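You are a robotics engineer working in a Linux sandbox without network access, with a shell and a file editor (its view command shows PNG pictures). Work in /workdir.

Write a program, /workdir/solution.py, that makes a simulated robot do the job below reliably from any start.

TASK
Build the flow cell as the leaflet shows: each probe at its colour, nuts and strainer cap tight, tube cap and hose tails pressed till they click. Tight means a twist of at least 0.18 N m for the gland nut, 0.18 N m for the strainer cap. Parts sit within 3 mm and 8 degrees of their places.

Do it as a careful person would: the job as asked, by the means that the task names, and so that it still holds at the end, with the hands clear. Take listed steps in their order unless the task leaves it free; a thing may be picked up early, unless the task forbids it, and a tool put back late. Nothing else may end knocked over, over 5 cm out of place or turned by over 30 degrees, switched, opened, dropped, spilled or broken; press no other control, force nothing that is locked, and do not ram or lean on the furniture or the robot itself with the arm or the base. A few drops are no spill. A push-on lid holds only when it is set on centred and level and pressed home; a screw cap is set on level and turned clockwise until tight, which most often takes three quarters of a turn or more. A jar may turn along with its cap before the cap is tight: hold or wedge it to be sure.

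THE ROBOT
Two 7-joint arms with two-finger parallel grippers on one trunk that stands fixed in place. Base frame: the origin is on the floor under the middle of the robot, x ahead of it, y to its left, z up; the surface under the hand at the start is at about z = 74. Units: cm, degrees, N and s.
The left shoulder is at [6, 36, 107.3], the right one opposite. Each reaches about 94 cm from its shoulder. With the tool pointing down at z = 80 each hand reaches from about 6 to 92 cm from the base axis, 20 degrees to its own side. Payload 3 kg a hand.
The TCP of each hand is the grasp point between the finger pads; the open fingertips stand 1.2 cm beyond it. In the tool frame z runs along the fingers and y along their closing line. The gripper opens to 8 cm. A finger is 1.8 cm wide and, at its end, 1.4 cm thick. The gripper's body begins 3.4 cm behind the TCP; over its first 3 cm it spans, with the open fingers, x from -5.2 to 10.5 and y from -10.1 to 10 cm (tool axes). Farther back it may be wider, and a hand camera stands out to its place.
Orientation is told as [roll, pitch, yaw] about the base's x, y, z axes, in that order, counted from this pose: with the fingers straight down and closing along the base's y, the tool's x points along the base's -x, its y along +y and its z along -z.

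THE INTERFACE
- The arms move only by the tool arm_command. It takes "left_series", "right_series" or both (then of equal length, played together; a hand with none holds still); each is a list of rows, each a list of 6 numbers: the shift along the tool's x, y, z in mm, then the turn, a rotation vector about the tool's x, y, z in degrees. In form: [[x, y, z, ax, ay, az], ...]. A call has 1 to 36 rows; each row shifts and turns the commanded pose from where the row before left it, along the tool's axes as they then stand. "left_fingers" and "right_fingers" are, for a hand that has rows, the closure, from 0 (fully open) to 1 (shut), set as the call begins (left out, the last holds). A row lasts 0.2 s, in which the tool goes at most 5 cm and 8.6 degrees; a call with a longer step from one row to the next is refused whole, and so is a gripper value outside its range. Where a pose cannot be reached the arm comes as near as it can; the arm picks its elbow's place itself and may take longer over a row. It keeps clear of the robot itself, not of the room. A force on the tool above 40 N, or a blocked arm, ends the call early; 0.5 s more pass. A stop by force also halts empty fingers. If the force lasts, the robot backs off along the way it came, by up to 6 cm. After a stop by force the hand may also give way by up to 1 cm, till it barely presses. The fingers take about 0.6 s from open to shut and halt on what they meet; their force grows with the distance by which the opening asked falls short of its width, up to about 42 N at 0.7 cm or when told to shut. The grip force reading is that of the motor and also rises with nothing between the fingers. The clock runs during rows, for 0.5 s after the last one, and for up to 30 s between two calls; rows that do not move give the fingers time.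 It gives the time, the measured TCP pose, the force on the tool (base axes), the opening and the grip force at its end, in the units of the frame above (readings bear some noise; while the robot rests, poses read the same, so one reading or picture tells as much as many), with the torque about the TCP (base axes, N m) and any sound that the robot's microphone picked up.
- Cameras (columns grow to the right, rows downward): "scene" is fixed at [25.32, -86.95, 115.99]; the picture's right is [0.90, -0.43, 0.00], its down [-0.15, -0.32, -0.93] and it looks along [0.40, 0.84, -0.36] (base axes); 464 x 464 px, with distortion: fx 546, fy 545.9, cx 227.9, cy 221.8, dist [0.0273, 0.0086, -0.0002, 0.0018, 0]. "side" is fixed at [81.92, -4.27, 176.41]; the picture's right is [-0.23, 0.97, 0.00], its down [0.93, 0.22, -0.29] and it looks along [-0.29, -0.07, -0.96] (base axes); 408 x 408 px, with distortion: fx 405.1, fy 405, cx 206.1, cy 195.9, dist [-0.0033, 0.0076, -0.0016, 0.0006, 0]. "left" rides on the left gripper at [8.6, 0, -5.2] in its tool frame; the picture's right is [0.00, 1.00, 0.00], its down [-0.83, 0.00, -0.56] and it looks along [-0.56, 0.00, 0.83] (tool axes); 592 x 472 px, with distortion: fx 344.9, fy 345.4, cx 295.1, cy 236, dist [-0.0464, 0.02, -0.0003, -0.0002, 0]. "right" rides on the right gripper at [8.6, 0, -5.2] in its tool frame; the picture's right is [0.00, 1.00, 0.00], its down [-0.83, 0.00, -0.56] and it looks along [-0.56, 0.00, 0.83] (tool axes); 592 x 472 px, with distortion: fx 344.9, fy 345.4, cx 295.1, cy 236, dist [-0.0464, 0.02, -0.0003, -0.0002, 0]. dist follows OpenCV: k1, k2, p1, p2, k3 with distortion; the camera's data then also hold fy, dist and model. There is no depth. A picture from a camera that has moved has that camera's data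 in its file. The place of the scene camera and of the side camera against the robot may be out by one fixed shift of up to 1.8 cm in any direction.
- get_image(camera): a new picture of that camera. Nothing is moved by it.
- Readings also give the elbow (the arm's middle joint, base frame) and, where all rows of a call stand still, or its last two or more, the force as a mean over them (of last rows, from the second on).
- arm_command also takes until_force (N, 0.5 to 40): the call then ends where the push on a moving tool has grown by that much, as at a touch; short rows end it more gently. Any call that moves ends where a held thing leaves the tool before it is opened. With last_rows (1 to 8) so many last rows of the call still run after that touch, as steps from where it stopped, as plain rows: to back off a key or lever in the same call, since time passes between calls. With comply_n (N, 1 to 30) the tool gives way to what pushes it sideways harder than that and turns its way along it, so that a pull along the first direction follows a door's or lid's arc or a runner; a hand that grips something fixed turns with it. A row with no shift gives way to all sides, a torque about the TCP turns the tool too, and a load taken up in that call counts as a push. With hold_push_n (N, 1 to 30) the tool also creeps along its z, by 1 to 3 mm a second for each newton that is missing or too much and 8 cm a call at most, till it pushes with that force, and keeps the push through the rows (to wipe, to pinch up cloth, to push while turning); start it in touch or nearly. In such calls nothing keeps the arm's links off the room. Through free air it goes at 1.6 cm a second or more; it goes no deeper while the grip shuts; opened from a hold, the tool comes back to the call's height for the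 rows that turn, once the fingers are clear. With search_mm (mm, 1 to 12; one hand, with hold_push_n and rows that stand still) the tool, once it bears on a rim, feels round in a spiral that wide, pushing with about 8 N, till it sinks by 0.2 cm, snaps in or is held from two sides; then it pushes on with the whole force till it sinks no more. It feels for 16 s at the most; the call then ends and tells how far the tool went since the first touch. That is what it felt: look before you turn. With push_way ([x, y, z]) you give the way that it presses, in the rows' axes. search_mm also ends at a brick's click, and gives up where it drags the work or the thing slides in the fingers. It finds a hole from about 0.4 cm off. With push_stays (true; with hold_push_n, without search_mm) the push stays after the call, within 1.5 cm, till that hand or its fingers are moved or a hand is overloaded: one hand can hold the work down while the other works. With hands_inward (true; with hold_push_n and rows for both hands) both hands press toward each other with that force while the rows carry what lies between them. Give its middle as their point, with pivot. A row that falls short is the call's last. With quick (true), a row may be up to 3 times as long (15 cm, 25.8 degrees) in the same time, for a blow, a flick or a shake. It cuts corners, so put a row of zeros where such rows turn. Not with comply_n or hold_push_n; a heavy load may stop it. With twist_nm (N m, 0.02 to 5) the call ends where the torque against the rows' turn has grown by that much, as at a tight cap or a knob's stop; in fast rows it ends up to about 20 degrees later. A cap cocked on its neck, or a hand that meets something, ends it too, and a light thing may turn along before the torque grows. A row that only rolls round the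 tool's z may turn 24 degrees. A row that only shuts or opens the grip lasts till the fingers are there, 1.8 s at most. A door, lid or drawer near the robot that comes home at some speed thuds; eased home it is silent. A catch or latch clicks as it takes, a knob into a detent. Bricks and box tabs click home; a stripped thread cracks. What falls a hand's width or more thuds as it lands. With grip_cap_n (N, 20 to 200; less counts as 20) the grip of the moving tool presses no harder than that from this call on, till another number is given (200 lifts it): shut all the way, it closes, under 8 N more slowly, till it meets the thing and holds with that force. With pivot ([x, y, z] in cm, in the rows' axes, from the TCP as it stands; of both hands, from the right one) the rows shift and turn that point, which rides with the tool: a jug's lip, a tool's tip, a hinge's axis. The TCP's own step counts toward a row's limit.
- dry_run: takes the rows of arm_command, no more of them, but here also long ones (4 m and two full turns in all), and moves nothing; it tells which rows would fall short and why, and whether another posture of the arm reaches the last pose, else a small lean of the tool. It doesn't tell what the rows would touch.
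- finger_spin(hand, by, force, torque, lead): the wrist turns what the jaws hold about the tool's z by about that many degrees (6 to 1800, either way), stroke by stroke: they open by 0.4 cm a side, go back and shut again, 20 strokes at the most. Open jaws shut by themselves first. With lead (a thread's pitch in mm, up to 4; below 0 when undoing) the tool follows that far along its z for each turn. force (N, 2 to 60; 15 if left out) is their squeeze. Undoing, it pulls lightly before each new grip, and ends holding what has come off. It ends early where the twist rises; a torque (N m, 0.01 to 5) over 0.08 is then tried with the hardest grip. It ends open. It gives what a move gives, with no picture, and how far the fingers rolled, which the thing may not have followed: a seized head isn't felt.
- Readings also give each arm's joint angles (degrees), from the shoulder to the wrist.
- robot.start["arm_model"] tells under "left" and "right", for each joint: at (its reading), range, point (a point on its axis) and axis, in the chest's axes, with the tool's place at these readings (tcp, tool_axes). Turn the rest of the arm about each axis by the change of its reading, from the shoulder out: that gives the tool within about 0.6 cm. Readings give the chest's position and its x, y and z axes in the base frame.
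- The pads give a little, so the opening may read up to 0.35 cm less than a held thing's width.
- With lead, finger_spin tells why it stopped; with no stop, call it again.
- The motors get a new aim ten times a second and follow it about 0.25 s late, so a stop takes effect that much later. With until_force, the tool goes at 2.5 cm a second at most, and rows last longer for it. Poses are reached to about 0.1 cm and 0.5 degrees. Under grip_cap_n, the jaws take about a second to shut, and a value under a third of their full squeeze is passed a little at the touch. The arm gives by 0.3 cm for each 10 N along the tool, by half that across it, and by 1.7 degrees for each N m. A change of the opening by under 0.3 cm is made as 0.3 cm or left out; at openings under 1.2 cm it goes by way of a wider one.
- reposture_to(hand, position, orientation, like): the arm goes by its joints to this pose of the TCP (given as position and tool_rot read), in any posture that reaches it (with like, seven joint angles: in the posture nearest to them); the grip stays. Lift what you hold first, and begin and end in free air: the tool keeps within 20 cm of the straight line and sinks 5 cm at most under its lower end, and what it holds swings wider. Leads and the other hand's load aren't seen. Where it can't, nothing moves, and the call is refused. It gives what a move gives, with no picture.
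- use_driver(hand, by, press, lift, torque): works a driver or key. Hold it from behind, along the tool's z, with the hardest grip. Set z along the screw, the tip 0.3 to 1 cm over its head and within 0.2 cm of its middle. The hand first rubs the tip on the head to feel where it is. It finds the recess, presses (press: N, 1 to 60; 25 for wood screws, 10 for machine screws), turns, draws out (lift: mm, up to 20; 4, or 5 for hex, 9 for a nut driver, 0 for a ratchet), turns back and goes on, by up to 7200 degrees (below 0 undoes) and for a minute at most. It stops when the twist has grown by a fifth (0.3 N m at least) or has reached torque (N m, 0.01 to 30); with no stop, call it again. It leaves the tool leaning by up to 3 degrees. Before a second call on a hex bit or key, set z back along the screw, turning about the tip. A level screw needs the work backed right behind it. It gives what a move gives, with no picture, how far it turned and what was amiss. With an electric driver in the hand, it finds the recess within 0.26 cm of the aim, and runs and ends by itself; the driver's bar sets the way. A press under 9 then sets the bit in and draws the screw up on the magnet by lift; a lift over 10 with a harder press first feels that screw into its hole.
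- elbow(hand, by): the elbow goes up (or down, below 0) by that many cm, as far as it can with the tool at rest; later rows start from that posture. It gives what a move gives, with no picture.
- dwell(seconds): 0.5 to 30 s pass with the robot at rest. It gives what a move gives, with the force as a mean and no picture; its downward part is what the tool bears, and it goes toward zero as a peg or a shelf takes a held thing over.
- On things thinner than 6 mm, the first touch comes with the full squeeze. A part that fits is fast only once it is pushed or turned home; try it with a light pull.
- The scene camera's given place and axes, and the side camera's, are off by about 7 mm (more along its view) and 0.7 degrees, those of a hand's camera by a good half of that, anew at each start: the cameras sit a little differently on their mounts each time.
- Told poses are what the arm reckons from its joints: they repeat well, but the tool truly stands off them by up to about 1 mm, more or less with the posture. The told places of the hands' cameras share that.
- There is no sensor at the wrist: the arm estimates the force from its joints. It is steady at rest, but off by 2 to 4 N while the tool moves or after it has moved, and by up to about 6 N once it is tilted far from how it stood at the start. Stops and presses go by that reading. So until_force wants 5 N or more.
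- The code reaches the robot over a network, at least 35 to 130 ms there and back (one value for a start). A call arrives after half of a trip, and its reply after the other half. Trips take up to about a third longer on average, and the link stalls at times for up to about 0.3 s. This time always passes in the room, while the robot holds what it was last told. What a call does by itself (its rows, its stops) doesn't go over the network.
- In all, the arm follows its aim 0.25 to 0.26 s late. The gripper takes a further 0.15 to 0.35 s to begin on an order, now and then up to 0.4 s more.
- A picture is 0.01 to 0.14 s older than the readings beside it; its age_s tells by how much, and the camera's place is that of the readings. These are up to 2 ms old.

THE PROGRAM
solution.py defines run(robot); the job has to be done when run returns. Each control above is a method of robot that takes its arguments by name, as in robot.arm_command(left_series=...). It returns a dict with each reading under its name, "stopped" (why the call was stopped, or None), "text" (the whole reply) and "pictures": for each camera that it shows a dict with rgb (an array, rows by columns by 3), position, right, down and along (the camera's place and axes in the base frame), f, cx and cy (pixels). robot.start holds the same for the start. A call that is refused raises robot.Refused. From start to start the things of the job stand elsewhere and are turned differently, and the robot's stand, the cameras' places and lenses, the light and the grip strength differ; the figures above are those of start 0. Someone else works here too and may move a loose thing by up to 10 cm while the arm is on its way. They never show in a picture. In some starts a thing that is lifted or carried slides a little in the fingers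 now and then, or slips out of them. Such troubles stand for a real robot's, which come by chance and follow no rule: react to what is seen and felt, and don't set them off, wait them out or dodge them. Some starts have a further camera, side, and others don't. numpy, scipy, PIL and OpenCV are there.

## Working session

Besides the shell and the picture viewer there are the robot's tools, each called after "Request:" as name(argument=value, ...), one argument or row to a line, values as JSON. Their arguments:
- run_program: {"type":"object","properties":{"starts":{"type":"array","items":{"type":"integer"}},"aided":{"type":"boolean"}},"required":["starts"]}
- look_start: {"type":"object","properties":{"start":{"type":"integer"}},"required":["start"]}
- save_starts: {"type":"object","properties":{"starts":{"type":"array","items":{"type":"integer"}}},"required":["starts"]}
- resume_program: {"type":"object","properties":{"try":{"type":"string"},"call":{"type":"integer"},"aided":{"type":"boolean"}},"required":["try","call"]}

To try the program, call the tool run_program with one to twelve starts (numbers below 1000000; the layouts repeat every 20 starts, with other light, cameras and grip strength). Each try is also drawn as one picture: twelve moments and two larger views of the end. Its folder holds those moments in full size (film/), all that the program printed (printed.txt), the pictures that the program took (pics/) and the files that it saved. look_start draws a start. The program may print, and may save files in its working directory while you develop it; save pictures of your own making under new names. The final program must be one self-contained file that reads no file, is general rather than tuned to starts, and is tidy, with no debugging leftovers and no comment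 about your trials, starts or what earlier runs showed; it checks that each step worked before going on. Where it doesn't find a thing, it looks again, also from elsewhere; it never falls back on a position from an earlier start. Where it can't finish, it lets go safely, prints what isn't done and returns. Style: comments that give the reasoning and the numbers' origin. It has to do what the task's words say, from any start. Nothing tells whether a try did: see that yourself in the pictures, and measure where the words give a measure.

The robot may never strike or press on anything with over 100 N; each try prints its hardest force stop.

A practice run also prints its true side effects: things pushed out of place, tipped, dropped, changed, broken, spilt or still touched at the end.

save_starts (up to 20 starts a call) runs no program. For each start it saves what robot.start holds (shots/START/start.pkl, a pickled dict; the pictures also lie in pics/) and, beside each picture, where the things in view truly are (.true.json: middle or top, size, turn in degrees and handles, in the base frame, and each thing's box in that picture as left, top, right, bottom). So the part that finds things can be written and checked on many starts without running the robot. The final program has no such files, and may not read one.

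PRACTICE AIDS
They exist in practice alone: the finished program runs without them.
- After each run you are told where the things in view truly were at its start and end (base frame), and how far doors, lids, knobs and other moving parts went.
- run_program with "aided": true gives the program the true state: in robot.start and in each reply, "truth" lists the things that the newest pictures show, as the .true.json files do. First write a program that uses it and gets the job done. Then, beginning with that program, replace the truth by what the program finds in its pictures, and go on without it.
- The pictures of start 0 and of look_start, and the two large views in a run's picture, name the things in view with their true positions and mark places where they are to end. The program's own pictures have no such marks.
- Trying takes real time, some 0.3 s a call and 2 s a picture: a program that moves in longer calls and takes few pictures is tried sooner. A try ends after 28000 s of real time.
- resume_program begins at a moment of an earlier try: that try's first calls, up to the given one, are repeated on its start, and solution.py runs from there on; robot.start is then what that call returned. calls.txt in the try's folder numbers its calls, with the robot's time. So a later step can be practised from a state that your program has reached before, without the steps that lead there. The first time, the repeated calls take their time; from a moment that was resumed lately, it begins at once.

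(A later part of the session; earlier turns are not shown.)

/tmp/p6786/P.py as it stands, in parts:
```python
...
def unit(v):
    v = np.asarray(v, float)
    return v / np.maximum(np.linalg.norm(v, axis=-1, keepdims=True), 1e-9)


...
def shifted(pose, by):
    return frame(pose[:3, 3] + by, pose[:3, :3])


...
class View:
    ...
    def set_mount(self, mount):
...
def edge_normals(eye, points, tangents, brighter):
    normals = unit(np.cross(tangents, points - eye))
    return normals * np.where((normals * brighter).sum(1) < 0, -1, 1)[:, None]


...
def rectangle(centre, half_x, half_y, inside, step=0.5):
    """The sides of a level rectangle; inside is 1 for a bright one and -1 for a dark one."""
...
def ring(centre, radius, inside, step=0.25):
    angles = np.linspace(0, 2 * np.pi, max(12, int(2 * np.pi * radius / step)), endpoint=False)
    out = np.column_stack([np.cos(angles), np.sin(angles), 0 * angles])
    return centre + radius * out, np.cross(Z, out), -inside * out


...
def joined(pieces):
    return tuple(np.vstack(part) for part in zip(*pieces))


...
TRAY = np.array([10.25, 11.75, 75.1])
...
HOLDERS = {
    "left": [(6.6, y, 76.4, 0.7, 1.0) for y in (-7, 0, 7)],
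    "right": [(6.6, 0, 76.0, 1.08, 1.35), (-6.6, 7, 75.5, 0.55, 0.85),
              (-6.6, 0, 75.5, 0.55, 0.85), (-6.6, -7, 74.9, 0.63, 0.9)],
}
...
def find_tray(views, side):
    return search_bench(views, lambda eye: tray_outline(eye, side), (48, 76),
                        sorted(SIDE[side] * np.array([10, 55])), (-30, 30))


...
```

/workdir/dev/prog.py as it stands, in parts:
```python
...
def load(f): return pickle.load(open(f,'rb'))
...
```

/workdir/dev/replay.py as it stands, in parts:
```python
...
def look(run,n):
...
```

```bash
cd /workdir; head -c 29000 src/80_job.py
```

```text
# ------------------------------------------------------------------ the job

# Each arm's first pictures: the place (for the left arm), the distance, the yaw and the lean.
SURVEY = (((62, 42), 36, 0, 12), ((64, 36), 32, -75, 15), ((62, 20), 36, 0, 12), ((70, 2), 38, -15, 0))
# Its pictures of the block: the distance, the yaw, the lean and the fingers' opening.
CALIBRATION = ((26, 0, 10, 8), (24, -90, 10, 4), (20, -45, 5, 2))
# Where a lost part is looked for; the pictures of neighbouring places overlap.
SEARCH = grid((50, 70), (-50, -25, 0, 25, 50), [TABLE])
# The TCP's height for turning: the tips are on the nut, and the palm is 0.3 above the probes.
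TURNING = 82.25
PITCH = 0.15
DETOURS = 5     # for one seat; this keeps a wrong belief from holding up the job for ever


class Lost(Exception):
    """Something that the job needs is nowhere to be seen."""


class Job:
    """Each step is chosen from what is known then, so after a mishap the work simply goes on from there."""

    def __init__(self, robot):
        readings = dict(robot.start)
        self.robot, self.arms = robot, [Arm(robot, name, readings) for name in SIDE]
        self.arm = self.arms[0]      # the one at work; the other is parked
        self.bench, self.seats = Bench(), []
        self.doubts = []             # places where something may have moved
        self.misses = []             # parts that were not found or not caught where they were seen
        self.block_moved = False

    def planner(self, seat=None):
        return Planner(self.arms, self.bench, seat)

    def use(self, arm):
        for other in self.arms:
            if other is not arm:
                other.park(self.bench.obstacles())
        self.arm = arm
        return arm

    def reach(self, arm, tool, **options):
        """Brings a hand to a pose, and lets it settle there."""
        self.use(arm).travel(tool, self.bench.obstacles(), still=2, **options)

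    def look_from(self, arm, tool, **options):
        self.reach(arm, tool, **options)
        return arm.look()

    def looks_at(self, place, distance, count, leans=(12,)):
        arm, tools = self.planner().viewpoints(place, distance, count, leans)
        for tool in tools:
            view = self.look_from(arm, tool)
            yield view.without([arm.held.carried(view.tool)] if arm.held else [])

    # ............................................................. looking

    def survey(self, swivel):
        """Finds everything and calibrates both cameras; another swivel gives other viewpoints."""
        bench, wide, close, fits = self.bench, {}, {}, {}

        def look(arm, place, distance, yaw, lean, gap=8):
            tool = arm.within_reach(viewpoint(place, distance, arm.side * (yaw - swivel), lean))
            return self.look_from(arm, arm.lifted(tool, bench.obstacles()), gap=gap)

        for arm in self.arms:
            wide[arm] = [look(arm, (x, arm.side * y, TABLE + 1), *how) for (x, y), *how in SURVEY]
        middle = [view for arm in self.arms for view in wide[arm][2:]]
        bench.leaflet = flat(*find_leaflet(middle).values)
        guess = spot_block([middle[:2], middle[2:]])
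        for arm in reversed(self.arms):
            close[arm] = [look(arm, (*guess[:2], BAR[1][2]), *how) for how in CALIBRATION]
            mount, fit = calibrate(close[arm], guess)
            if fit.share < 0.75:
                mount, fit = calibrate(close[arm], find_block(close[arm]).values)
            if fit.share < 0.65 or norm(fit.values[:2] - guess[:2]) > 8:
                raise Failed(f"the {arm.name} camera does not see the block clearly where it was spotted")
            arm.mount, fits[arm] = mount, fit
        blocks = np.array([flat(*fit.values[:4]) for fit in fits.values()])
        if norm(blocks[0, :2, 3] - blocks[1, :2, 3]) > 0.8 or angle_between(*blocks[:, :3, 0]) > 3:
            raise Failed("the two cameras disagree on where the block is")
        agreed = blocks[:, :3, 3].mean(0) * (1, 1, 0)
        bench.block = flat(*agreed[:2], bearing(blocks[:, :3, 0].mean(0)))
        for arm, block in zip(fits, blocks):
            change = agreed - block[:3, 3]
            arm.offset, arm.aim = arm.offset + change, shifted(arm.aim, change)
            for view in wide[arm] + close[arm]:
                view.tool = shifted(view.tool, change)
                view.set_mount(arm.mount)
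        bench.leaflet = flat(*find_leaflet(middle).values)
        bench.trays = {arm.name: flat(*find_tray(wide[arm][:3], arm.name).values) for arm in self.arms}
        self.seats = leaflet_steps(label_colours(close[self.arm], bench.block))
        self.take_stock([view for views in wide.values() for view in views])

    def missing(self):
        """The parts that are still needed and whose place is not known."""
        known = self.bench.loose + [arm.held for arm in self.arms if arm.held]
        return (Counter(seat.kind for seat in self.seats if seat not in self.bench.fitted)
                - Counter(part.kind for part in known))

    def times_missed(self, part):
        return sum(miss.kind is part.kind and norm(miss.middle - part.middle) < 0.7 for miss in self.misses)

    def take_stock(self, views):
        """Brings the list of loose parts up to date, as far as these pictures show them."""
        bench, doubtful = self.bench, []
        before, bench.loose = bench.loose, []
        for part in before:
            near = showing(views, part.middle)
            if again := relocate(near, part, bench.floor_at) if len(near) > 1 else part:
                bench.note(again)
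            else:
                doubtful.append(part)
        # What was missed three times is something else that looks like a part.
        lookalikes = [part for part in self.misses if self.times_missed(part) > 2]
        for on_block in (False, True):
            bench.loose += find_parts(views, self.missing(), bench, bench.loose + lookalikes, on_block)
        # A part that shows neither here nor elsewhere may merely be hidden.
        for part in doubtful:
            if self.missing()[part.kind] and not any(map(part.coincides, bench.loose)):
                bench.note(part)

    def review(self, place):
        place = np.clip(place, (44, -58, TABLE + 1), (74, 58, TABLE + 1))
        self.take_stock(list(self.looks_at(place, 28, 3)))

    def search(self, kinds):
        """Looks all over the bench, from near the hand outward, until no part of these kinds is missing."""
        for place in sorted(SEARCH, key=lambda place: norm(place - self.arm.aim[:3, 3])):
            if not any(self.missing()[kind] for kind in kinds):
                return
            self.review(place)

    def find_block_again(self):
        views = list(self.looks_at(self.bench.block[:3, 3] + TABLE * Z, 36, 2))
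        fit = find_block(views)
        if fit.share < 0.45:
            raise Failed("the block is not to be seen")
        self.bench.move_block(flat(*fit.values))
        self.block_moved = False

    def register(self, view, seat):
        """Measures the seat in the very picture that guides the hand, so that the camera's errors cancel."""
        bench = self.bench
        block, fit = refit_block([view.without(bench.fitted.values())], bench.block, PORTS[seat.port][0])
        if fit.share < 0.4:
            self.block_moved = True
            raise Failed(f"only {fit.share:.0%} of the block's edges are where they were")
        bench.move_block(block)

    def seen_in(self, view, seat, depth):
        """The part that a picture shows in a seat, or up to depth above it."""
        self.register(view.without([seat.expected(self.bench)]), seat)
        if seat.kind is NUT:
            # From 5 up, the probe stands out of the nut and hides its bore.
            view = view.without([replace(self.bench.fitted[seat.mate], sunk=5.0)])
        return find_in_port([view], seat.expected(self.bench), depth)

    def inspect(self, seat):
        """Looks whether the part that was let go at a seat is in it."""
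        kind, bench = seat.kind, self.bench
        middle = seat.expected(bench).middle
        if kind is FLOAT:
            # It shows only from straight above, through the tube's mouth.
            views, depth = self.looks_at(middle, 19, 2, (28.5,)), 0
        else:
            views, depth = self.looks_at(middle, 19, 2), seat.entry - seat.home
            if norm((self.arm.aim[:3, 3] - middle)[:2]) < 3:
                views = chain([self.arm.look()], views)
        part = None
        for view in views:
            part = self.seen_in(view, seat, depth) or part
            # The task allows 0.3; a thread or a catch takes a part in from somewhat higher.
            limit = seat.let_go + 0.4 if seat.finish else seat.home + 0.3
            if part and (kind is FLOAT or part.at(0)[2] < limit):
                bench.fitted[seat] = part if seat.finish else seat.settled(part)
                seat.visited, seat.done = False, not seat.finish
                return
        seat.visited = False
        if part:
            bench.note(part)
            raise Failed(f"it stands {part.at(0)[2] - seat.home:.1f} cm too high")
        raise Failed("it is not to be seen in its place", near=middle)

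    # ............................................................ handling

    def choose_and_fetch(self, seat):
        """Takes up a part for the seat, or first one that is in the way or about to be shut in."""
        planner = self.planner(seat)
        parts = [part for part in self.bench.loose if part.kind is seat.kind]
        move = planner.fetching(parts, self.arms)
        if seat.detours < DETOURS:
            for other in planner.shut_in(self.seats) if move.arm else planner.blockers(parts):
                aside = self.planner().fetching([other], self.arms)
                if aside.arm:
                    seat.detours += 1
                    return self.fetch(aside, None)
        if move.arm:
            return self.fetch(move, seat)
        move = cheapest(*map(planner.dragging, parts))
        if not move.arm:
            raise Failed(f"there is no room to take the {seat.kind.name}", near=parts[0].middle)
        self.drag(move)

    def drag(self, move):
        """Draws a part away from a wall with the shut fingertips; where it ends up has to be seen."""
        arm, stroke = move.arm, move.part.middle - self.bench.forget(move.part).middle
        self.doubts.append(move.part.middle)
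        self.reach(arm, raised(move.tool, 3.5), gap=0, grip_cap_n=20)
        arm.lower(raised(move.tool, -0.15), 0.25, 6)
        arm.lower(shifted(arm.aim, stroke - 0.1 * Z), 0.5, 18)     # on top of it, 0.1 deeper keeps up the pressure
        arm.go(raised(arm.aim, 3), step=1.5)

    def fetch(self, move, seat):
        arm, seen, bench = move.arm, move.part, self.bench
        yaw = yaw_and_lean(move.tool)[0]
        views = []
        if seen.lying or seen.fit and seen.fit.share < 0.5:
            # From one side alone, its slope cannot be told.
            side = min((arm.lifted(viewpoint(seen.middle, 18, yaw + way, 12), bench.obstacles())
                        for way in (-70, 70)), key=arm.strain)
            views += [self.look_from(arm, side)] if arm.strain(side) < np.inf else []
        views.append(self.look_from(arm, raised(move.tool, 5), gap=move.gap))
        # A part that was found again just where the close look had missed it is believed.
        part = relocate(views, seen, bench.floor_at) or (seen if self.times_missed(seen) else None)
        bench.forget(seen)
        if part is None:
            self.misses.append(seen)
            raise Failed(f"the {seen.kind.name} is no longer where it was", near=seen.middle)
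        bench.note(part)
        move = self.planner(seat).fetching([part], [arm], (yaw, yaw - 8, yaw + 8))
        if not move.arm:
            raise Failed(f"the {part.kind.name} cannot be taken from this side")
        self.reach(arm, raised(move.tool, 3.5), gap=move.gap)
        bench.forget(part)
        try:
            short = arm.lower(move.tool, 0.5, 10)
            held = move.held.carried(frame(moved(inverse(arm.pose), move.tool[:3, 3]) * (1, 0, 1)))
            if short > 0.35 or not contact(held)[0]:
                raise Failed(f"the hand met something on its way down to the {part.kind.name}")
            arm.grip(held)
        except Failed as trouble:
            self.misses.append(part)
            raise Failed(str(trouble), near=part.middle) from None
        arm.go(raised(arm.aim, 2.5), arm.lifted(raised(arm.aim, 2.5), bench.obstacles()), step=2.5)

    def deliver(self, arm, seat):
        """Takes the part in a hand one step on: into its seat, to the other hand, or onto the bench."""
        arm.go(arm.lifted(arm.aim, self.bench.obstacles()), still=1)
        arm.held = refit_held(arm.look(), arm.held)
        # After two setbacks the part may not be held as the picture suggests; a new grasp settles that.
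        wanted = arm.held.kind is seat.kind and arm.setbacks < 2
        move = self.planner(seat if wanted else None).onward(arm, arm.held)
        if move.arm is arm and not arm.held.fit and seat.detours < DETOURS:
            print(f"At {seat}: it is not seen to hang in the fingers as it should, so it is taken anew")
            seat.detours += 1
            self.put_down(arm)
        elif move.arm is arm:
            self.insert(move, seat)
        elif move.arm:
            self.hand_over(arm, move)
        else:
            self.put_down(arm)

    def put_down(self, arm):
        move = self.planner(seat_for(arm.held, self.seats)).setting_down(arm, arm.held)
        if not move.arm:
            raise Failed(f"there is no room to put the {arm.held.kind.name} down")
        self.reach(arm, raised(move.tool, 2))
        arm.lower(raised(move.tool, -0.4), 0.2, 6)
        arm.release(move.gap)
        self.bench.note(move.part)
        arm.go(raised(arm.aim, 3), step=1.5)

    def hand_over(self, giver, move):
        taker, new = move.arm, move.held
        yaw, lean = yaw_and_lean(move.tool)
        view = self.look_from(giver, meeting_pose(giver, -2 * lean))
        giver.held = refit_held(view, move.part)
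        top = new.kind.length
        if norm(giver.held.at(top) - move.part.at(top)) > 0.35:
            return     # it has slid, so the handover is planned anew
        part = giver.held.carried(view.tool)

        def taking(back):
            return carrying(new, top, part.at(top), yaw, lean) @ frame(-back * Z)

        self.arm = taker
        taker.travel(taking(12), self.bench.obstacles(), gap=move.gap)
        try:
            taker.go(taking(3.5), step=2.5, still=2)
            # The taker's own camera measures the end that stands out of the giver's fingers.
            end = replace(part, sunk=new.kind.tips - 0.3)
            end = refit([taker.look()], end, (0.15, 0.15, 0.15, 2, 2), (8, 5, 3, 2), top)
            part = replace(end, sunk=-1.0) if end.fit.share > 0.4 else part
            if taker.lower(taking(0), 0.4) > 0.3:
                raise Failed("the hands met too early")
            held = part.carried(inverse(taker.pose))
            taker.grip(held.placed(along(held.at(0) * (1, 0, 1), held.axis * (1, 0, 1))))
            giver.release(giver.gap + 1.5)
        finally:
            empty = taker if giver.held else giver
            empty.go(empty.aim @ frame(-9 * Z), step=2)
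            self.arm = giver if giver.held else taker
        self.use(taker)

    def check_mate(self, view, seat):
        """Measures the part that the seat's own goes on: it has some play, or may have been knocked out."""
        fitted = self.bench.fitted
        mate = refit([view], fitted[seat.mate], (0.06, 0.06, 0.05, 1, 1), (6, 4, 3, 2), seat.mate.sunk)
        if mate.fit.share > 0.35:
            fitted[seat.mate] = seat.mate.settled(mate)
        elif mate.fit.share < 0.28 and seat.detours < DETOURS:
            seat.detours += 2
            for other in self.seats:
                if seat.mate in (other, other.mate) and fitted.pop(other, None):
                    other.done, other.visited = False, True
            raise Failed(f"the {mate.kind.name} is no longer to be seen in its place")

    def line_up(self, move, seat):
        """Brings a held part just over its opening, by sight; gives the move that is left."""
        arm, yaw = move.arm, yaw_and_lean(move.tool)[0]
        arm.held = move.held

        def over(rise):
            return shifted(move.tool, seat.place(self.bench, seat.entry + rise) - moved(move.tool, move.held.at(0)))

        for attempt, rise in enumerate((2.5, 0.45, 0.45, 0.45)):
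            if attempt > 1:
                arm.go(over(1.2))     # the joints stick: a small step sideways alone is not followed
            view = self.look_from(arm, over(rise), **({"until_force": 12} if attempt else {}))
            arm.held = refit_held(view, arm.held)
            view = view.without([arm.held.carried(view.tool)])
            self.register(view, seat)
            if seat.mate and attempt == 0:
                self.check_mate(view, seat)
            move = self.planner(seat).seating(arm, arm.held, [yaw])
            if not move.arm:
                raise Failed("it has shifted in the fingers")
            miss = inverse(view.tool) @ over(rise)
            if attempt and norm((over(rise) - view.tool)[:2, 3]) < 0.07 and angle_between(miss[:3, 2], Z) < 1.5:
                break
        return move

    def insert(self, move, seat):
        arm = move.arm
        try:
            move = self.line_up(move, seat)
        finally:
            # A part that slips out just over its seat may fall straight in.
            seat.visited = not arm.held and norm((arm.aim - move.tool)[:2, 3]) < 3
        seat.visited, arm.heard = True, ""
        # It aims 0.15 too deep, so that the part is felt to bear. A stop 0.3 early is a rim.
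        for force in (8, 10, 13):
            if arm.lower(raised(move.tool, -0.15), 0.25, force) < 0.45:
                break
            # Feeling about would only drag a probe's seal along.
            if seat.kind not in PROBES.values():
                arm.feel_in()
        else:
            seat.visited = False
            raise Failed(f"it sticks {(arm.aim - move.tool)[2, 3]:.1f} cm short of its seat")
        seat.felt, seat.turned = True, 0.0
        if seat.finish == "click" and moved(move.tool, move.held.at(0))[2] < seat.let_go + 0.05:
            arm.press()
        arm.release(move.gap)
        if seat.finish == "click" and arm.clicked:
            self.bench.fitted[seat], seat.visited, seat.done = seat.expected(self.bench), False, True
        arm.go(raised(arm.aim, 5), step=2.5, still=1)

    def press_home(self, seat):
        """Presses a part that has not clicked yet with the shut fingertips."""
        move = self.planner(seat).pressing()
        if move.arm:
            arm = move.arm
            self.register(self.look_from(arm, raised(move.tool, 4), gap=0, grip_cap_n=20), seat)
            self.reach(arm, raised(move.tool, 1))
            arm.heard = ""
            arm.lower(raised(move.tool, -0.8), 0.2)
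            arm.press()
            arm.go(raised(arm.aim, 4), step=2.5, still=1)
            seat.done = arm.clicked
        if not seat.done:
            raise Failed("it did not click")

    def tighten(self, seat):
        """Turns a nut or cap clockwise, stroke by stroke, until two strokes in a row meet a firm twist.

        The stop is set to 0.5 N m, as the torque reading wanders by 0.2; that is well over the 0.18
        asked for. Fingers that slip before it still twist harder than 0.18, so the turning also
        ends after 1800 degrees: the thread is three turns long.
        """
        arm, low, high = self.planner(seat).turning(TURNING)
        if not arm:
            raise Failed("there is no room to turn it")
        kind, bench = seat.kind, self.bench
        gap = 2 * kind.radius + 1.1

        def start(rise):
            return frame(replace(seat, mate=None).place(bench, TURNING + rise), tool_axes(high, 0))

        self.register(self.look_from(arm, start(4), gap=gap), seat)
        self.reach(arm, start(2))
        if arm.lower(start(0.15), 0.4, 10) > 0.35:
            raise Failed("the hand met something on its way down to it")
        stops, most = 0, seat.turned + 1800
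        while True:
            arm.grip(top_hold(kind, 0, kind.length - 0.8))
            try:
                before = arm.unwrapped_yaw(arm.pose)
                # The stop comes late in fast rows, so they slow down toward the thread's end.
                stopped = arm.roll(high - low, 24 if seat.turned < 500 and not stops else 12, PITCH, twist_nm=0.5)
                stroke = before - arm.unwrapped_yaw(arm.pose)
            finally:
                arm.release(gap)
            seat.turned += stroke
            stops = (stops + 1 if stroke < 70 else 1) if stopped else 0
            if stops == 2 or seat.turned > most:
                break
            arm.roll(-stroke)
            arm.go(start(0.15 if seat.turned < 500 else 0.05), still=1)
        arm.go(raised(arm.aim, 5), step=2.5, still=2)
        part = self.seen_in(arm.look(), seat, 1.0)
        # The whole thread is only 0.45 long. After a firm stop past its second turn, the picture need
        # only show that the part is still on; otherwise it has to show that it is down.
        if part is None or part.at(0)[2] > seat.home + (0.4 if stops == 2 and seat.turned > 720 else 0.2):
            raise Failed(f"it is not seen to be down after {seat.turned:.0f} degrees")
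        bench.fitted[seat], seat.done = seat.settled(part), True

    # .......................................................... the sequence

    def advance(self, seat):
        """One step toward finishing a seat."""
        holders = [arm for arm in self.arms if arm.held]
        if self.block_moved:
            self.find_block_again()
        elif holders:
            self.deliver(self.use(holders[0]), seat)
        elif seat in self.bench.fitted:
            try:
                (self.tighten if seat.finish == "turn" else self.press_home)(seat)
            finally:
                if not seat.done:
                    del self.bench.fitted[seat]
                    seat.visited = True
        elif seat.visited:
            self.inspect(seat)
        elif self.doubts:
            self.review(self.doubts.pop())
        elif any(part.kind is seat.kind for part in self.bench.loose):
            self.choose_and_fetch(seat)
        else:
            self.recover_lost(seat)

    def recover_lost(self, seat):
        count = self.missing()[seat.kind]
        self.search([seat.kind])
        if self.missing()[seat.kind] < count:
            return
        if seat.felt:
            print(f"{seat} was felt to go in and is nowhere else, but no picture confirms it.")
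            self.bench.fitted[seat], seat.done = seat.expected(self.bench), not seat.finish
        elif self.misses:
            self.misses.clear()
        else:
            raise Lost(f"no {seat.kind.name} is to be seen on the bench")

    def attempt(self, what, step, *arguments):
        """Runs a step. If it fails, notes how and where, and gives False."""
        try:
            step(*arguments)
            return True
        except (Failed, self.robot.Refused) as trouble:
            print(f"{what}: {trouble}")
            for arm in self.arms:
                arm.aim = arm.pose
            self.arm.mishaps.append(self.arm.aim)
            self.arm.setbacks += 1
            if getattr(trouble, "near", None) is not None:
                self.doubts.append(np.array(trouble.near))
            return False

    def build(self):
        if not any(self.attempt("Survey", self.survey, swivel) for swivel in (0, 15, 30)):
            raise Lost("the block is not to be seen clearly")
        # A part whose place is unknown could be knocked over.
        self.attempt("Search", self.search, KINDS)
        steps = Counter()
        while seat := next((seat for seat in self.seats if not seat.done), None):
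            steps[seat] += 1
            if steps[seat] > 45:     # a seat takes 3 to 5 steps, and a mishap as many again
                raise Lost(f"{seat} could not be finished")
            self.attempt(f"At {seat}", self.advance, seat)

    def stand_back(self):
        for arm in self.arms:
            for _ in range(3):
                if arm.held:
                    self.attempt("Letting go", self.put_down, arm)
        for arm in sorted(self.arms, key=lambda arm: arm is not self.arm):
            self.attempt("Parking", arm.park, self.bench.obstacles())


def run(robot):
    job = Job(robot)
    try:
        job.build()
    except Exception as reason:     # whatever it is, the hands must still let go and stand back
        print(f"Stopping: {reason}.")
    job.stand_back()
    undone = [str(seat) for seat in job.seats if not seat.done] if job.seats else ["everything"]
    print("Not done: " + "; ".join(undone) if undone else "The flow cell is built.")
```

```bash
cd /workdir; cat dev/t58.py; echo ------; cat dev/t59.py; echo -----; cat dev/t60.py; echo ----; cat dev/replay.py; echo ---; cat dev/hook.py; cat dev/prog.py; cat dev/ed.py
```

```text
import glob,re,numpy as np
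for f in sorted(glob.glob('/workdir/runs/01[2-9]*/log.txt')+glob.glob('/workdir/runs/02*/log.txt')):
    s=open(f).read(); T=re.findall(r"find_tray fit\[([^\]]*)\] sh([\d.]+)",s)
    if len(T)<2: continue
    l=([x for x in s.split('\n') if '= find_parts <' in x]+[''])[0]
    if not l: continue
    P=[np.array(m.split(),float) for m in re.findall(r"probe \[([^\]]*)\]",l)]
    t=np.array(T[-2][0].split(),float); a=np.radians(t[2]); c=np.mean(P,0)[:2]-6.6*np.array([np.cos(a),np.sin(a)])
    print(f.split('/')[3],t,T[-2][1],(t[:2]-c).round(2),len(P),'   ',T[-1], re.findall(r"find_leaflet fit\[([^\]]*)\] sh([\d.]+)",s)[-1][1])
------
# collect survey views of the trays with their true places
from replay import *
import re
D=[]
for f in sorted(glob.glob('/workdir/runs/01[4-9]*/log.txt')):
    R=f.split('/')[3]; s=open(f).read(); T=re.findall(r"find_tray fit\[([^\]]*)\] sh([\d.]+)",s)
    l=([x for x in s.split('\n') if '= find_parts <' in x]+[''])[0]
    if len(T)!=2 or not l: continue
    ns=sorted(int(g[-7:-3]) for g in glob.glob(f'/workdir/runs/{R}/look*.pk'))
    Pp=np.array(sorted([np.array(m.split(),float)[:2] for m in re.findall(r"probe \[([^\]]*)\]",l)],key=lambda p:p[1]))
    tube=np.array(re.findall(r"sight tube \[([^\]]*)\]",l)[0].split(),float)
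    yl=bearing(Pp[2]-Pp[0])-90; yr=float(T[1][0].split()[2])
    true={'left':(*(Pp.mean(0)-6.6*turn(Z,yl)[:2,0]),yl),'right':(*(tube[:2]-6.6*turn(Z,yr)[:2,0]),yr)}
    for h,ks in (('left',ns[:4]),('right',ns[4:8])):
        d=next((d for n in ns[14:] if (d:=load(f'/workdir/runs/{R}/look{n:04d}.pk'))['hand']==h),None)
        if d: D.append((R,h,ks,d['mount'],d['offset'],true[h],np.array(T[h=='right'][0].split(),float)))
pickle.dump(D,open('dev/traydata.pkl','wb')); print(len(D))
ss=spaced(-1.6,1.6,.05); bins=[-9,-.6,-.4,-.2,0,.2,.4,.6,9]; acc={}
for R,h,ks,m,o,true,fit in D:
    if h!='left': continue
    for k in ks[:3]:
        v=look(R,k); v.tool=shifted(v.tool,o); v.set_mount(m)
        pts,_,out=joined(rectangle(75.1*Z,*TRAY[:2],-1,1.0)); Tt=flat(*true); pts=moved(Tt,pts); out=unit(out)@Tt[:3,:3].T
        tan=((v.eye-pts)*out).sum(1)/(v.eye[2]-75.1); L=pts[:,None]+ss[:,None]*out[:,None]
        ok=v.sees(L).all(1); prof=v.sample(v.rgb.mean(2),v.project(L))
        for t,p in zip(tan[ok],prof[ok]): acc.setdefault(np.digitize(t,bins),[]).append(p/p[-5:].mean())
im=np.full((700,1300,3),255,np.uint8)
for b in sorted(acc):
    p=np.median(acc[b],0); c=tuple(int(x) for x in cv2.applyColorMap(np.uint8([[b*30]]),cv2.COLORMAP_JET)[0,0])
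    cv2.polylines(im,[np.int32(np.column_stack([650+400*ss,900-850*p]))],False,c,2); cv2.putText(im,f'{bins[b-1]}..{bins[b]} n={len(acc[b])}',(10,20*b),0,.6,c,2)
for x in spaced(-1.5,1.5,.25): cv2.line(im,(int(650+400*x),0),(int(650+400*x),700),(200,200,200)); cv2.putText(im,f'{x:.2f}',(int(650+400*x),690),0,.45,(0,0,0))
cv2.imwrite('/workdir/v/q.png',im)
-----
from replay import *
D=load('dev/traydata.pkl'); ss=spaced(-1.,1.4,.05); acc={}
for R,h,ks,m,o,true,fit in D[::1]:
    for k in ks[:3]:
        v=look(R,k); v.tool=shifted(v.tool,o); v.set_mount(m)
        pts,_,out0=joined(rectangle(75.1*Z,10.25,11.75,-1,1.0)); Tt=flat(*true); pts=moved(Tt,pts); out0=unit(out0); out=out0@Tt[:3,:3].T
        tan=((v.eye-pts)*out).sum(1)/(v.eye[2]-75.1); L=pts[:,None]+ss[:,None]*out[:,None]
        ok=v.sees(L).all(1); prof=v.sample(v.rgb.mean(2),v.project(L))
        for t,p,o0 in zip(tan[ok],prof[ok],out0[ok]): acc.setdefault((h,int(o0[0]),int(o0[1]),int(np.floor(t/.15))),[]).append(p/p[-3:].mean())
for key in sorted(acc):
    if len(acc[key])<60: continue
    p=np.median(acc[key],0); d=np.diff(p); s=(ss[1:]+ss[:-1])/2
    ex=[(round(s[i],2),round(d[i]*100)) for i in range(1,len(d)-1) if abs(d[i])>.015 and (d[i]-d[i-1])*np.sign(d[i])>0 and (d[i]-d[i+1])*np.sign(d[i])>=0]
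    print(key[:3],'tan %.2f'%((key[3]+.5)*.15),len(acc[key]),[(float(a),b) for a,b in ex])
----
from prog import *
import json,glob,functools
from PIL import Image
KN={k.name:k for k in KINDS}
@functools.lru_cache(None)
def index(run):
    out=[]
    for f in sorted(glob.glob(f'/workdir/runs/{run}/pics/*.json'),key=lambda f:int(f.split('/')[-1].split('_')[0])):
        if 'true' in f: continue
        j=json.load(open(f)); out.append((f[:-5]+'.png',np.array(j['position']),j))
    return out
def pp(t): return None if t is None else Part(KN[t[0]],t[1],None,t[2])
def look(run,n):
    d=load(f'/workdir/runs/{run}/look{n:04d}.pk'); pic=dict(d['pic'])
    ns=sorted(int(f[-7:-3]) for f in glob.glob(f'/workdir/runs/{run}/look*.pk'))
    I=[e for e in index(run) if not e[0].split('/')[-1].startswith('000')]
    e=I[ns.index(n)] if len(I)==len(ns) else min(I,key=lambda e:norm(e[1]-pic['position']))
    assert norm(e[1]-pic['position'])<.03
    pic['rgb']=np.array(Image.open(e[0]).convert('RGB'))
    v=View(pic,d['mount'],d['gap'],d['offset']); v.truth=d['truth']; v.hand=d['hand']; v.held=pp(d['held']); v.file=e[0]
    seats=leaflet_steps(['blue','yellow','red']); v.seats=seats
    v.bench=Bench(d['block'],d['leaflet'],d['trays'],[pp(t) for t in d['loose']],{seats[k]:pp(t) for k,t in d['fitted'].items()})
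    return v
def crop(v,point,half=70,scale=3,items=(),gain=1.2):
    im=draw(v,items,scale,gain,mask=False); c=(v.project(np.array([point]))[0]*scale).astype(int); h=int(half*scale)
    im=cv2.copyMakeBorder(im,h,h,h,h,cv2.BORDER_CONSTANT); c=np.clip(c,0,np.array(im.shape[1::-1])-2*h)
    return im[c[1]:c[1]+2*h,c[0]:c[0]+2*h].copy()
def sheet(ims,name,cols=4,labels=None):
    ims=[i.copy() for i in ims]
    for k,i in enumerate(ims):
        if labels: cv2.putText(i,str(labels[k]),(5,18),0,.55,(0,255,255),2)
    ims+=[0*ims[0]]*(-len(ims)%cols)
    cv2.imwrite(f'/workdir/v/{name}.png',np.vstack([np.hstack(ims[k:k+cols]) for k in range(0,len(ims),cols)]))
---


# ---- dev hook (not part of the final program)
import pickle as _pk, traceback as _tb, time as _tm
np.set_printoptions(precision=2, suppress=True, linewidth=200)
_S = dict(n=0, t=0.0, job=None, truth=None)
def _log(*a):
    with open('log.txt', 'a') as f: print(f"{_S['n']:4d} {_S['t']:6.1f}", *a, file=f)
def _pp(p): return None if p is None else (p.kind.name, p.pose, p.sunk)
def _d(x):
    if isinstance(x, Part): return f"<{x.kind.name} {x.at(0)} ax{x.axis}" + (f" sh{x.fit.share:.2f}>" if x.fit else ">")
    if isinstance(x, Move): return f"[{x.cost:.1f} {x.arm.name} {x.tool[:3,3]} {yaw_and_lean(x.tool).round()} gap{x.gap:.1f}]" if x.arm else f"[{x.cost:.1f}]"
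    if isinstance(x, Fit): return f"fit{x.values} sh{x.share:.2f}"
    if isinstance(x, Arm): return x.name
    if isinstance(x, (list, tuple)): return ' '.join(_d(y) for y in x)
    if isinstance(x, np.ndarray): return f"{x[:3,3]}" if x.shape == (4, 4) else str(x) if x.size < 5 else ''
    if isinstance(x, float): return f"{x:.2f}"
    return str(x) if isinstance(x, (Seat, int, str, type(None))) else ''
class _Proxy:
    def __init__(s, r): s._r = r; s.start = r.start; s.Refused = r.Refused
    def __getattr__(s, name):
        def call(**k):
            o = getattr(s._r, name)(**k); _S['n'] += 1; _S['t'] = o.get('time_s', _S['t']); j = _S['job']
            if name == 'get_image':
                h = k['camera']; a = [a for a in j.arms if a.name == h][0]; b = j.bench
                _pk.dump(dict(pic={q: v for q, v in o['pictures'][h].items() if q != 'rgb'}, hand=h, gap=a.gap, mount=a.mount, offset=a.offset, held=_pp(a.held), truth=o.get('truth'),
                              block=b.block, leaflet=b.leaflet, trays=b.trays, loose=[_pp(p) for p in b.loose], fitted={j.seats.index(q): _pp(p) for q, p in b.fitted.items()}), open(f"look{_S['n']:04d}.pk", 'wb'))
                _log('  look', h, a.pose[:3, 3])
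            elif name == 'arm_command':
                h = 'left' if 'left_series' in k else 'right'
                x = {q: v for q, v in k.items() if 'series' not in q and q != 'push_way'}
                _log('   ', h[0], len(k[h + '_series']), x or '', np.array(o[h + '_position']), np.array(o[h + '_tool_rot']), 'F', np.array(o[h + '_ft_force']), 'T', o[h + '_ft_torque'][2], 'g', o[h + '_finger_gap'], o[h + '_finger_force'], o.get('heard') or '', (o['stopped'] or '')[:110], 'OUT-OF-REACH' * ('out of reach' in o['text']))
            else: _log('   ', name)
            return o
        return call
def _wrap(owner, name, before):
    f = owner[name] if isinstance(owner, dict) else getattr(owner, name)
    def g(*a, **k):
        if before: _log('>>', name, _d(a[1:]))
        try: r = f(*a, **k)
        except Failed as e:
            if before: _log('!!', name, e)
            raise
        if not before: _log('  =', name, _d(r))
        return r
    owner.__setitem__(name, g) if isinstance(owner, dict) else setattr(owner, name, g)
for _n in 'relocate refit_held refit_block find_in_port find_parts calibrate find_block find_tray find_leaflet label_colours'.split(): _wrap(globals(), _n, False)
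for _n in 'survey review search inspect fetch put_down hand_over insert press_home tighten find_block_again'.split(): _wrap(Job, _n, True)
for _n in 'lower'.split(): _wrap(Arm, _n, False)
_init = Job.__init__
def _init2(s, r): _init(s, r); _S['job'] = s
Job.__init__ = _init2
_run = run
def run(robot):
    try: _run(_Proxy(robot))
    finally: print(f"sim {_S['t']:.0f}s calls {_S['n']} cpu {_tm.process_time():.0f}s")
_adv = Job.advance
def _adv2(s, seat):
    if _S['t'] > 1500: raise Lost('dev time limit')
    return _adv(s, seat)
Job.advance = _adv2
"""loads src/*.py into one module P"""
import glob,types,sys,pickle,time,numpy as np,cv2
sys.path.insert(0,'/workdir/dev')
from mont import mont
src=''.join(open(f).read() for f in sorted(glob.glob('/workdir/src/*.py')))
import os; os.makedirs(f'/tmp/p{os.getpid()}',exist_ok=True); open(f'/tmp/p{os.getpid()}/P.py','w').write(src); sys.path.insert(0,f'/tmp/p{os.getpid()}'); sys.dont_write_bytecode=True
import P
from P import *
np.set_printoptions(precision=2,suppress=True,linewidth=190)
def load(f): return pickle.load(open(f,'rb'))
def start(s): return load(f'/workdir/data/{s}/start.pk')
def view(f,mount=TOLD_MOUNT):
    d=load(f); h='left' if 'left' in f.split('/')[-1] else 'right' if 'right' in f.split('/')[-1] else None
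    if h is None: h=min(('left','right'),key=lambda h:norm(np.array(d['last'][h+'_position'])-d['pic']['position']))
    v=View(d['pic'],mount,d['last'][h+'_finger_gap']); v.truth=d.get('truth'); v.hand=h; return v
def draw(v,items,scale=1.5,gain=1.2,mask=True):
    im=np.clip(v.rgb[:,:,::-1]*gain,0,255).astype(np.uint8)
    if mask: im[v.free==0]=im[v.free==0]//2+np.uint8([40,0,0])
    im=cv2.resize(im,None,fx=scale,fy=scale,interpolation=cv2.INTER_CUBIC)
    for outline,pose,*c in items:
        ic=v.to_camera@pose
        for mark,pts,n in traced(outline,ic):
            for p in v.lens(moved(ic,pts)):
                if abs(p).max()<5000: cv2.circle(im,tuple((((p+.5)*scale-.5)*16).astype(int)),14,c[0] if c else (0,255,0),-1,cv2.LINE_AA,4)
    return im
NAMES={'probe seal':SEAL,'acidity probe':PROBES['blue'],'oxygen probe':PROBES['yellow'],'conductivity probe':PROBES['red'],'gland nut':NUT,'strainer screen':SCREEN,'strainer cap':CAP,'sight tube':TUBE,'meter float':FLOAT,'tube cap':LID,'hose tail':TAIL}
WANT={'left':{SEAL:3,NUT:3,**{k:1 for k in PROBES.values()}},'right':{SCREEN:1,CAP:1,TUBE:1,FLOAT:1,LID:1,TAIL:2}}
def bench_of(s):
    cal=load('/workdir/dev/cal.pkl'); T={**load('/workdir/dev/trays20.pkl'),**load('/workdir/dev/trays30.pkl')}
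    return Bench(flat(*cal[s,'left'][1][:3]),flat(*T[s,'leftL']),{h:flat(*T[s,h]) for h in SIDE})
def state(p): return 'U' if p.upright else 'L' if p.lying else 'I'
def sub(f,a,b):
    f='/workdir/src/'+[x for x in __import__('os').listdir('/workdir/src') if x.startswith(str(f))][0]
    s=open(f).read(); assert s.count(a)==1,(f,s.count(a),a); open(f,'w').write(s.replace(a,b))
```

```bash
cd /workdir; cat > dev/t61.py <<'EOF'
# tray outline variants against the true tray places
from replay import *
D=load('dev/traydata.pkl')
def make(variant):
    def outline(eye, side):
        pieces=rectangle(TRAY[2]*Z,*TRAY[:2],-1,1.0)
        if variant>=1:
            pts,tg,br=joined(rectangle(TRAY[2]*Z,*(TRAY[:2]+.23),1,1.0))
            near=((eye-pts)*-unit(br)).sum(1)>0.1*(eye[2]-TRAY[2])
            pieces.append((pts[near],tg[near],br[near]))
        pieces+=[ring((x, y, top), bore, -1) for x, y, top, bore, _ in HOLDERS[side] if x < 0]
        points,tangents,brighter=joined(pieces)
        return [("light", points, edge_normals(eye, points, tangents, brighter))]
    return outline
part=int(sys.argv[1]); V=[int(x) for x in sys.argv[2].split(',')]
for R,h,ks,m,o,true,fit in D[part::2]:
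    vs=[]
    for k in ks[:3]:
        v=look(R,k); v.tool=shifted(v.tool,o); v.set_mount(m); vs.append(v)
    out=f'{R} {h:5s} old {fit-true}'
    for var in V:
        P.tray_outline=make(var); f=P.find_tray(vs,h); out+=f' | {f.values-true} {f.share:.2f}'
    print(out,flush=True)
EOF
(timeout 550 python3 dev/t61.py 0 0,1 > /tmp/a0 2>&1 & timeout 550 python3 dev/t61.py 1 0,1 > /tmp/a1 2>&1; wait); cat /tmp/a0 /tmp/a1
```

```text
014_start101 left  old [ 0.03 -0.02  0.11] | [ 0.02 -0.01  0.1 ] 0.83 | [ 0.02 -0.01  0.1 ] 0.83
014_start106 left  old [0.23 0.   0.14] | [0.09 0.02 0.11] 0.73 | [0.07 0.02 0.11] 0.74
014_start108 left  old [0.09 0.61 0.12] | [0.06 0.01 0.1 ] 0.78 | [0.05 0.02 0.1 ] 0.79
014_start110 left  old [-0.   -0.03  0.08] | [-0.02 -0.    0.08] 0.78 | [-0.02  0.    0.07] 0.78
014_start111 left  old [0.12 0.49 0.12] | [ 0.12 -0.07  0.06] 0.79 | [ 0.12 -0.06  0.08] 0.82
014_start112 left  old [ 0.06  0.61 -0.08] | [ 0.05  0.02 -0.09] 0.77 | [ 0.05  0.02 -0.09] 0.79
014_start114 left  old [ 0.03 -0.13  0.25] | [ 0.01 -0.02  0.15] 0.75 | [0.01 0.   0.15] 0.76
014_start116 left  old [ 0.03 -0.07  0.06] | [ 0.04 -0.04  0.03] 0.65 | [ 0.04 -0.04  0.03] 0.65
015_start120 left  old [ 0.06  0.05 -0.24] | [ 0.05  0.03 -0.29] 0.69 | [ 0.05  0.05 -0.26] 0.72
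015_start122 left  old [ 0.03 -0.31  0.12] | [ 0.03 -0.06  0.06] 0.70 | [ 0.03 -0.05  0.07] 0.73
015_start123 left  old [ 0.18 -0.1   0.21] | [ 0.06 -0.01  0.19] 0.74 | [0.06 0.02 0.15] 0.72
015_start133 left  old [ 0.17  0.02 -0.19] | [ 0.05  0.04 -0.2 ] 0.77 | [ 0.05  0.04 -0.19] 0.79
015_start135 left  old [ 0.25 -0.09  0.01] | [ 0.11 -0.02  0.01] 0.73 | [ 0.09 -0.02  0.01] 0.69
015_start137 left  old [ 0.09  0.55 -0.24] | [ 0.06  0.02 -0.3 ] 0.67 | [ 0.06  0.03 -0.28] 0.72
015_start138 left  old [ 0.16  0.02 -0.38] | [ 0.04  0.08 -0.32] 0.62 | [ 0.04  0.11 -0.34] 0.56
015_start139 left  old [-0.   -0.03  0.34] | [-0.   -0.01  0.35] 0.85 | [-0.   -0.01  0.35] 0.85
016_start124 left  old [0.17 0.55 0.15] | [ 0.08 -0.04  0.12] 0.78 | [ 0.07 -0.03  0.11] 0.79
016_start125 left  old [ 0.07 -0.08 -0.1 ] | [ 0.07  0.01 -0.09] 0.78 | [ 0.07  0.01 -0.09] 0.78
016_start127 left  old [ 0.07 -0.09  0.42] | [ 0.07 -0.07  0.41] 0.75 | [ 0.07 -0.07  0.41] 0.75
016_start129 left  old [ 0.02 -0.06  0.06] | [ 0.02 -0.03  0.05] 0.79 | [ 0.02 -0.03  0.05] 0.79
016_start140 left  old [0.08 0.03 0.16] | [0.07 0.02 0.17] 0.66 | [0.07 0.04 0.14] 0.69
016_start141 left  old [ 0.03 -0.05  0.46] | [ 0.01 -0.05  0.45] 0.77 | [ 0.01 -0.05  0.45] 0.77
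016_start146 left  old [ 0.17 -0.04  0.16] | [ 0.06 -0.03  0.17] 0.82 | [ 0.05 -0.03  0.16] 0.79
016_start152 left  old [ 0.04  0.62 -0.52] | [ 0.02  0.03 -0.55] 0.68 | [ 0.02  0.05 -0.55] 0.71
017_start162 left  old [ 0.12 -0.26  0.43] | [ 0.13 -0.02  0.3 ] 0.66 | [ 0.12 -0.    0.31] 0.69
017_start163 left  old [ 0.16 -0.07 -0.18] | [ 0.05  0.02 -0.2 ] 0.76 | [ 0.05  0.04 -0.19] 0.75
017_start165 left  old [-0.   -0.05 -0.09] | [-0.01 -0.01 -0.08] 0.77 | [-0.01 -0.01 -0.07] 0.77
017_start168 left  old [ 0.21  0.47 -0.03] | [ 0.16 -0.03 -0.14] 0.63 | [ 0.16 -0.03 -0.13] 0.66
017_start171 left  old [ 0.05 -0.22 -0.08] | [ 0.03 -0.01 -0.14] 0.83 | [ 0.03  0.   -0.13] 0.84
017_start174 left  old [0.09 0.01 0.04] | [ 0.07 -0.06  0.02] 0.71 | [ 0.07 -0.01  0.01] 0.74
017_start177 left  old [ 0.11  0.57 -0.26] | [ 0.09  0.03 -0.33] 0.61 | [ 0.09  0.05 -0.29] 0.64
017_start179 left  old [ 0.07 -0.06  0.32] | [ 0.06 -0.04  0.31] 0.84 | [ 0.06 -0.04  0.31] 0.84
018_start202 left  old [ 0.07 -0.18 -0.44] | [ 0.08  0.01 -0.49] 0.76 | [ 0.07  0.02 -0.48] 0.78
018_start203 left  old [ 0.16 -0.09 -0.21] | [ 0.05  0.03 -0.2 ] 0.78 | [ 0.04  0.04 -0.21] 0.77
018_start204 left  old [ 0.18  0.58 -0.02] | [ 0.06 -0.01 -0.02] 0.68 | [ 0.05  0.02 -0.03] 0.64
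018_start205 left  old [ 0.06 -0.1   0.15] | [ 0.05 -0.03  0.2 ] 0.84 | [ 0.05 -0.03  0.19] 0.84
018_start207 left  old [ 0.05 -0.02  0.07] | [0.04 0.   0.06] 0.80 | [0.04 0.   0.06] 0.80
018_start209 left  old [ 0.05 -0.02 -0.04] | [ 0.04  0.04 -0.08] 0.70 | [ 0.04  0.04 -0.06] 0.71
018_start211 left  old [ 0.04 -0.25  0.1 ] | [ 0.04 -0.04  0.06] 0.76 | [ 0.04 -0.03  0.06] 0.78
018_start214 left  old [ 0.11 -0.19  0.25] | [ 0.09 -0.03  0.11] 0.68 | [0.08 0.   0.1 ] 0.69
014_start101 right old [0.01 0.02 0.  ] | [ 0.    0.01 -0.04] 0.76 | [ 0.    0.02 -0.04] 0.77
014_start106 right old [0.08 0.06 0.  ] | [ 0.    0.02 -0.01] 0.69 | [ 0.01  0.02 -0.02] 0.69
014_start108 right old [-0.05 -0.    0.  ] | [-0.05  0.01  0.01] 0.84 | [-0.05  0.01  0.01] 0.84
014_start110 right old [-0.   -0.04  0.  ] | [-0.01 -0.03 -0.02] 0.71 | [-0.01 -0.03 -0.  ] 0.74
014_start111 right old [-0.03  0.05  0.  ] | [-0.03  0.04 -0.  ] 0.81 | [-0.03  0.04 -0.01] 0.79
014_start112 right old [0.01 0.03 0.  ] | [0.   0.03 0.01] 0.82 | [0.   0.03 0.01] 0.82
014_start114 right old [0.02 0.05 0.  ] | [0.01 0.06 0.03] 0.81 | [0.01 0.06 0.03] 0.81
014_start116 right old [-0.03  0.09  0.  ] | [-0.03  0.04 -0.09] 0.81 | [-0.03  0.05 -0.09] 0.81
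015_start120 right old [-0.02  0.05  0.  ] | [-0.04  0.06  0.01] 0.87 | [-0.04  0.06  0.01] 0.86
015_start122 right old [-0.01  0.08  0.  ] | [-0.01  0.06 -0.04] 0.79 | [-0.01  0.06 -0.05] 0.79
015_start123 right old [-0.05  0.    0.  ] | [-0.05  0.01 -0.01] 0.81 | [-0.05  0.01 -0.02] 0.81
015_start133 right old [0.16 0.07 0.  ] | [ 0.07  0.05 -0.05] 0.65 | [ 0.06  0.04 -0.06] 0.65
015_start135 right old [0.03 0.03 0.  ] | [-0.02  0.02  0.  ] 0.77 | [-0.03  0.02  0.01] 0.77
015_start137 right old [-0.02  0.03  0.  ] | [-0.03  0.03  0.01] 0.86 | [-0.03  0.03  0.01] 0.86
015_start138 right old [-0.02  0.04  0.  ] | [-0.05  0.03 -0.01] 0.79 | [-0.06  0.03 -0.02] 0.77
015_start139 right old [0.08 0.08 0.  ] | [ 0.06  0.07 -0.01] 0.70 | [ 0.06  0.07 -0.03] 0.71
016_start124 right old [-0.03 -0.01  0.  ] | [-0.05  0.01  0.08] 0.79 | [-0.05  0.01  0.08] 0.75
016_start125 right old [-0.01  0.06  0.  ] | [-0.01  0.05 -0.02] 0.77 | [-0.01  0.05 -0.02] 0.77
016_start127 right old [-0.1  -1.14  0.  ] | [-0.03  0.06  0.03] 0.69 | [-0.03  0.05  0.01] 0.71
016_start129 right old [-0.07  0.06  0.  ] | [-0.07  0.04 -0.09] 0.73 | [-0.06  0.03 -0.12] 0.71
016_start140 right old [0.08 0.05 0.  ] | [0.08 0.06 0.03] 0.75 | [0.07 0.06 0.03] 0.72
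016_start141 right old [0.02 0.05 0.  ] | [-0.01  0.02 -0.12] 0.75 | [-0.01  0.01 -0.14] 0.76
016_start146 right old [0.05 0.11 0.  ] | [-0.03  0.05  0.01] 0.75 | [-0.03  0.04  0.01] 0.75
016_start152 right old [ 0.01 -0.01  0.  ] | [ 0.01 -0.01  0.01] 0.84 | [ 0.01 -0.01  0.01] 0.84
017_start162 right old [-0.06 -0.05  0.  ] | [-0.06 -0.05 -0.02] 0.69 | [-0.06 -0.05 -0.03] 0.70
017_start163 right old [0.02 0.03 0.  ] | [-0.01  0.04  0.06] 0.81 | [-0.01  0.04  0.06] 0.78
017_start165 right old [ 0.17 -0.03  0.  ] | [ 0.16 -0.03 -0.01] 0.86 | [ 0.16 -0.03 -0.01] 0.86
017_start168 right old [-0.07  0.04  0.  ] | [-0.07  0.05  0.04] 0.80 | [-0.07  0.05  0.04] 0.80
017_start171 right old [-0.04  0.01  0.  ] | [-0.05  0.02  0.04] 0.73 | [-0.05  0.02  0.05] 0.71
017_start174 right old [-0.02  0.02  0.  ] | [-0.02  0.03  0.03] 0.84 | [-0.02  0.03  0.03] 0.84
017_start177 right old [-0.01  0.05  0.  ] | [-0.03  0.05  0.01] 0.91 | [-0.03  0.05  0.01] 0.91
017_start179 right old [-0.01  0.05  0.  ] | [-0.03  0.03 -0.09] 0.86 | [-0.03  0.03 -0.1 ] 0.86
018_start202 right old [0.04 0.06 0.  ] | [0.03 0.05 0.  ] 0.83 | [ 0.03  0.05 -0.01] 0.84
018_start203 right old [0.02 0.   0.  ] | [-0.01  0.01 -0.01] 0.89 | [-0.01  0.01 -0.01] 0.89
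018_start204 right old [ 0.04 -0.01  0.  ] | [ 0.02 -0.01  0.01] 0.84 | [ 0.02 -0.02  0.  ] 0.83
018_start205 right old [-0.  0.  0.] | [-0.   -0.01 -0.03] 0.80 | [-0.   -0.01 -0.03] 0.80
018_start207 right old [0.02 0.04 0.  ] | [0.   0.04 0.03] 0.69 | [0.   0.03 0.01] 0.71
018_start209 right old [0.06 0.1  0.  ] | [ 0.06  0.1  -0.07] 0.72 | [ 0.06  0.1  -0.11] 0.73
018_start211 right old [-0.02  0.05  0.  ] | [-0.03  0.04  0.01] 0.86 | [-0.03  0.03  0.01] 0.85
018_start214 right old [-0.03  0.03  0.  ] | [-0.03  0.04  0.02] 0.90 | [-0.03  0.04  0.02] 0.88
```

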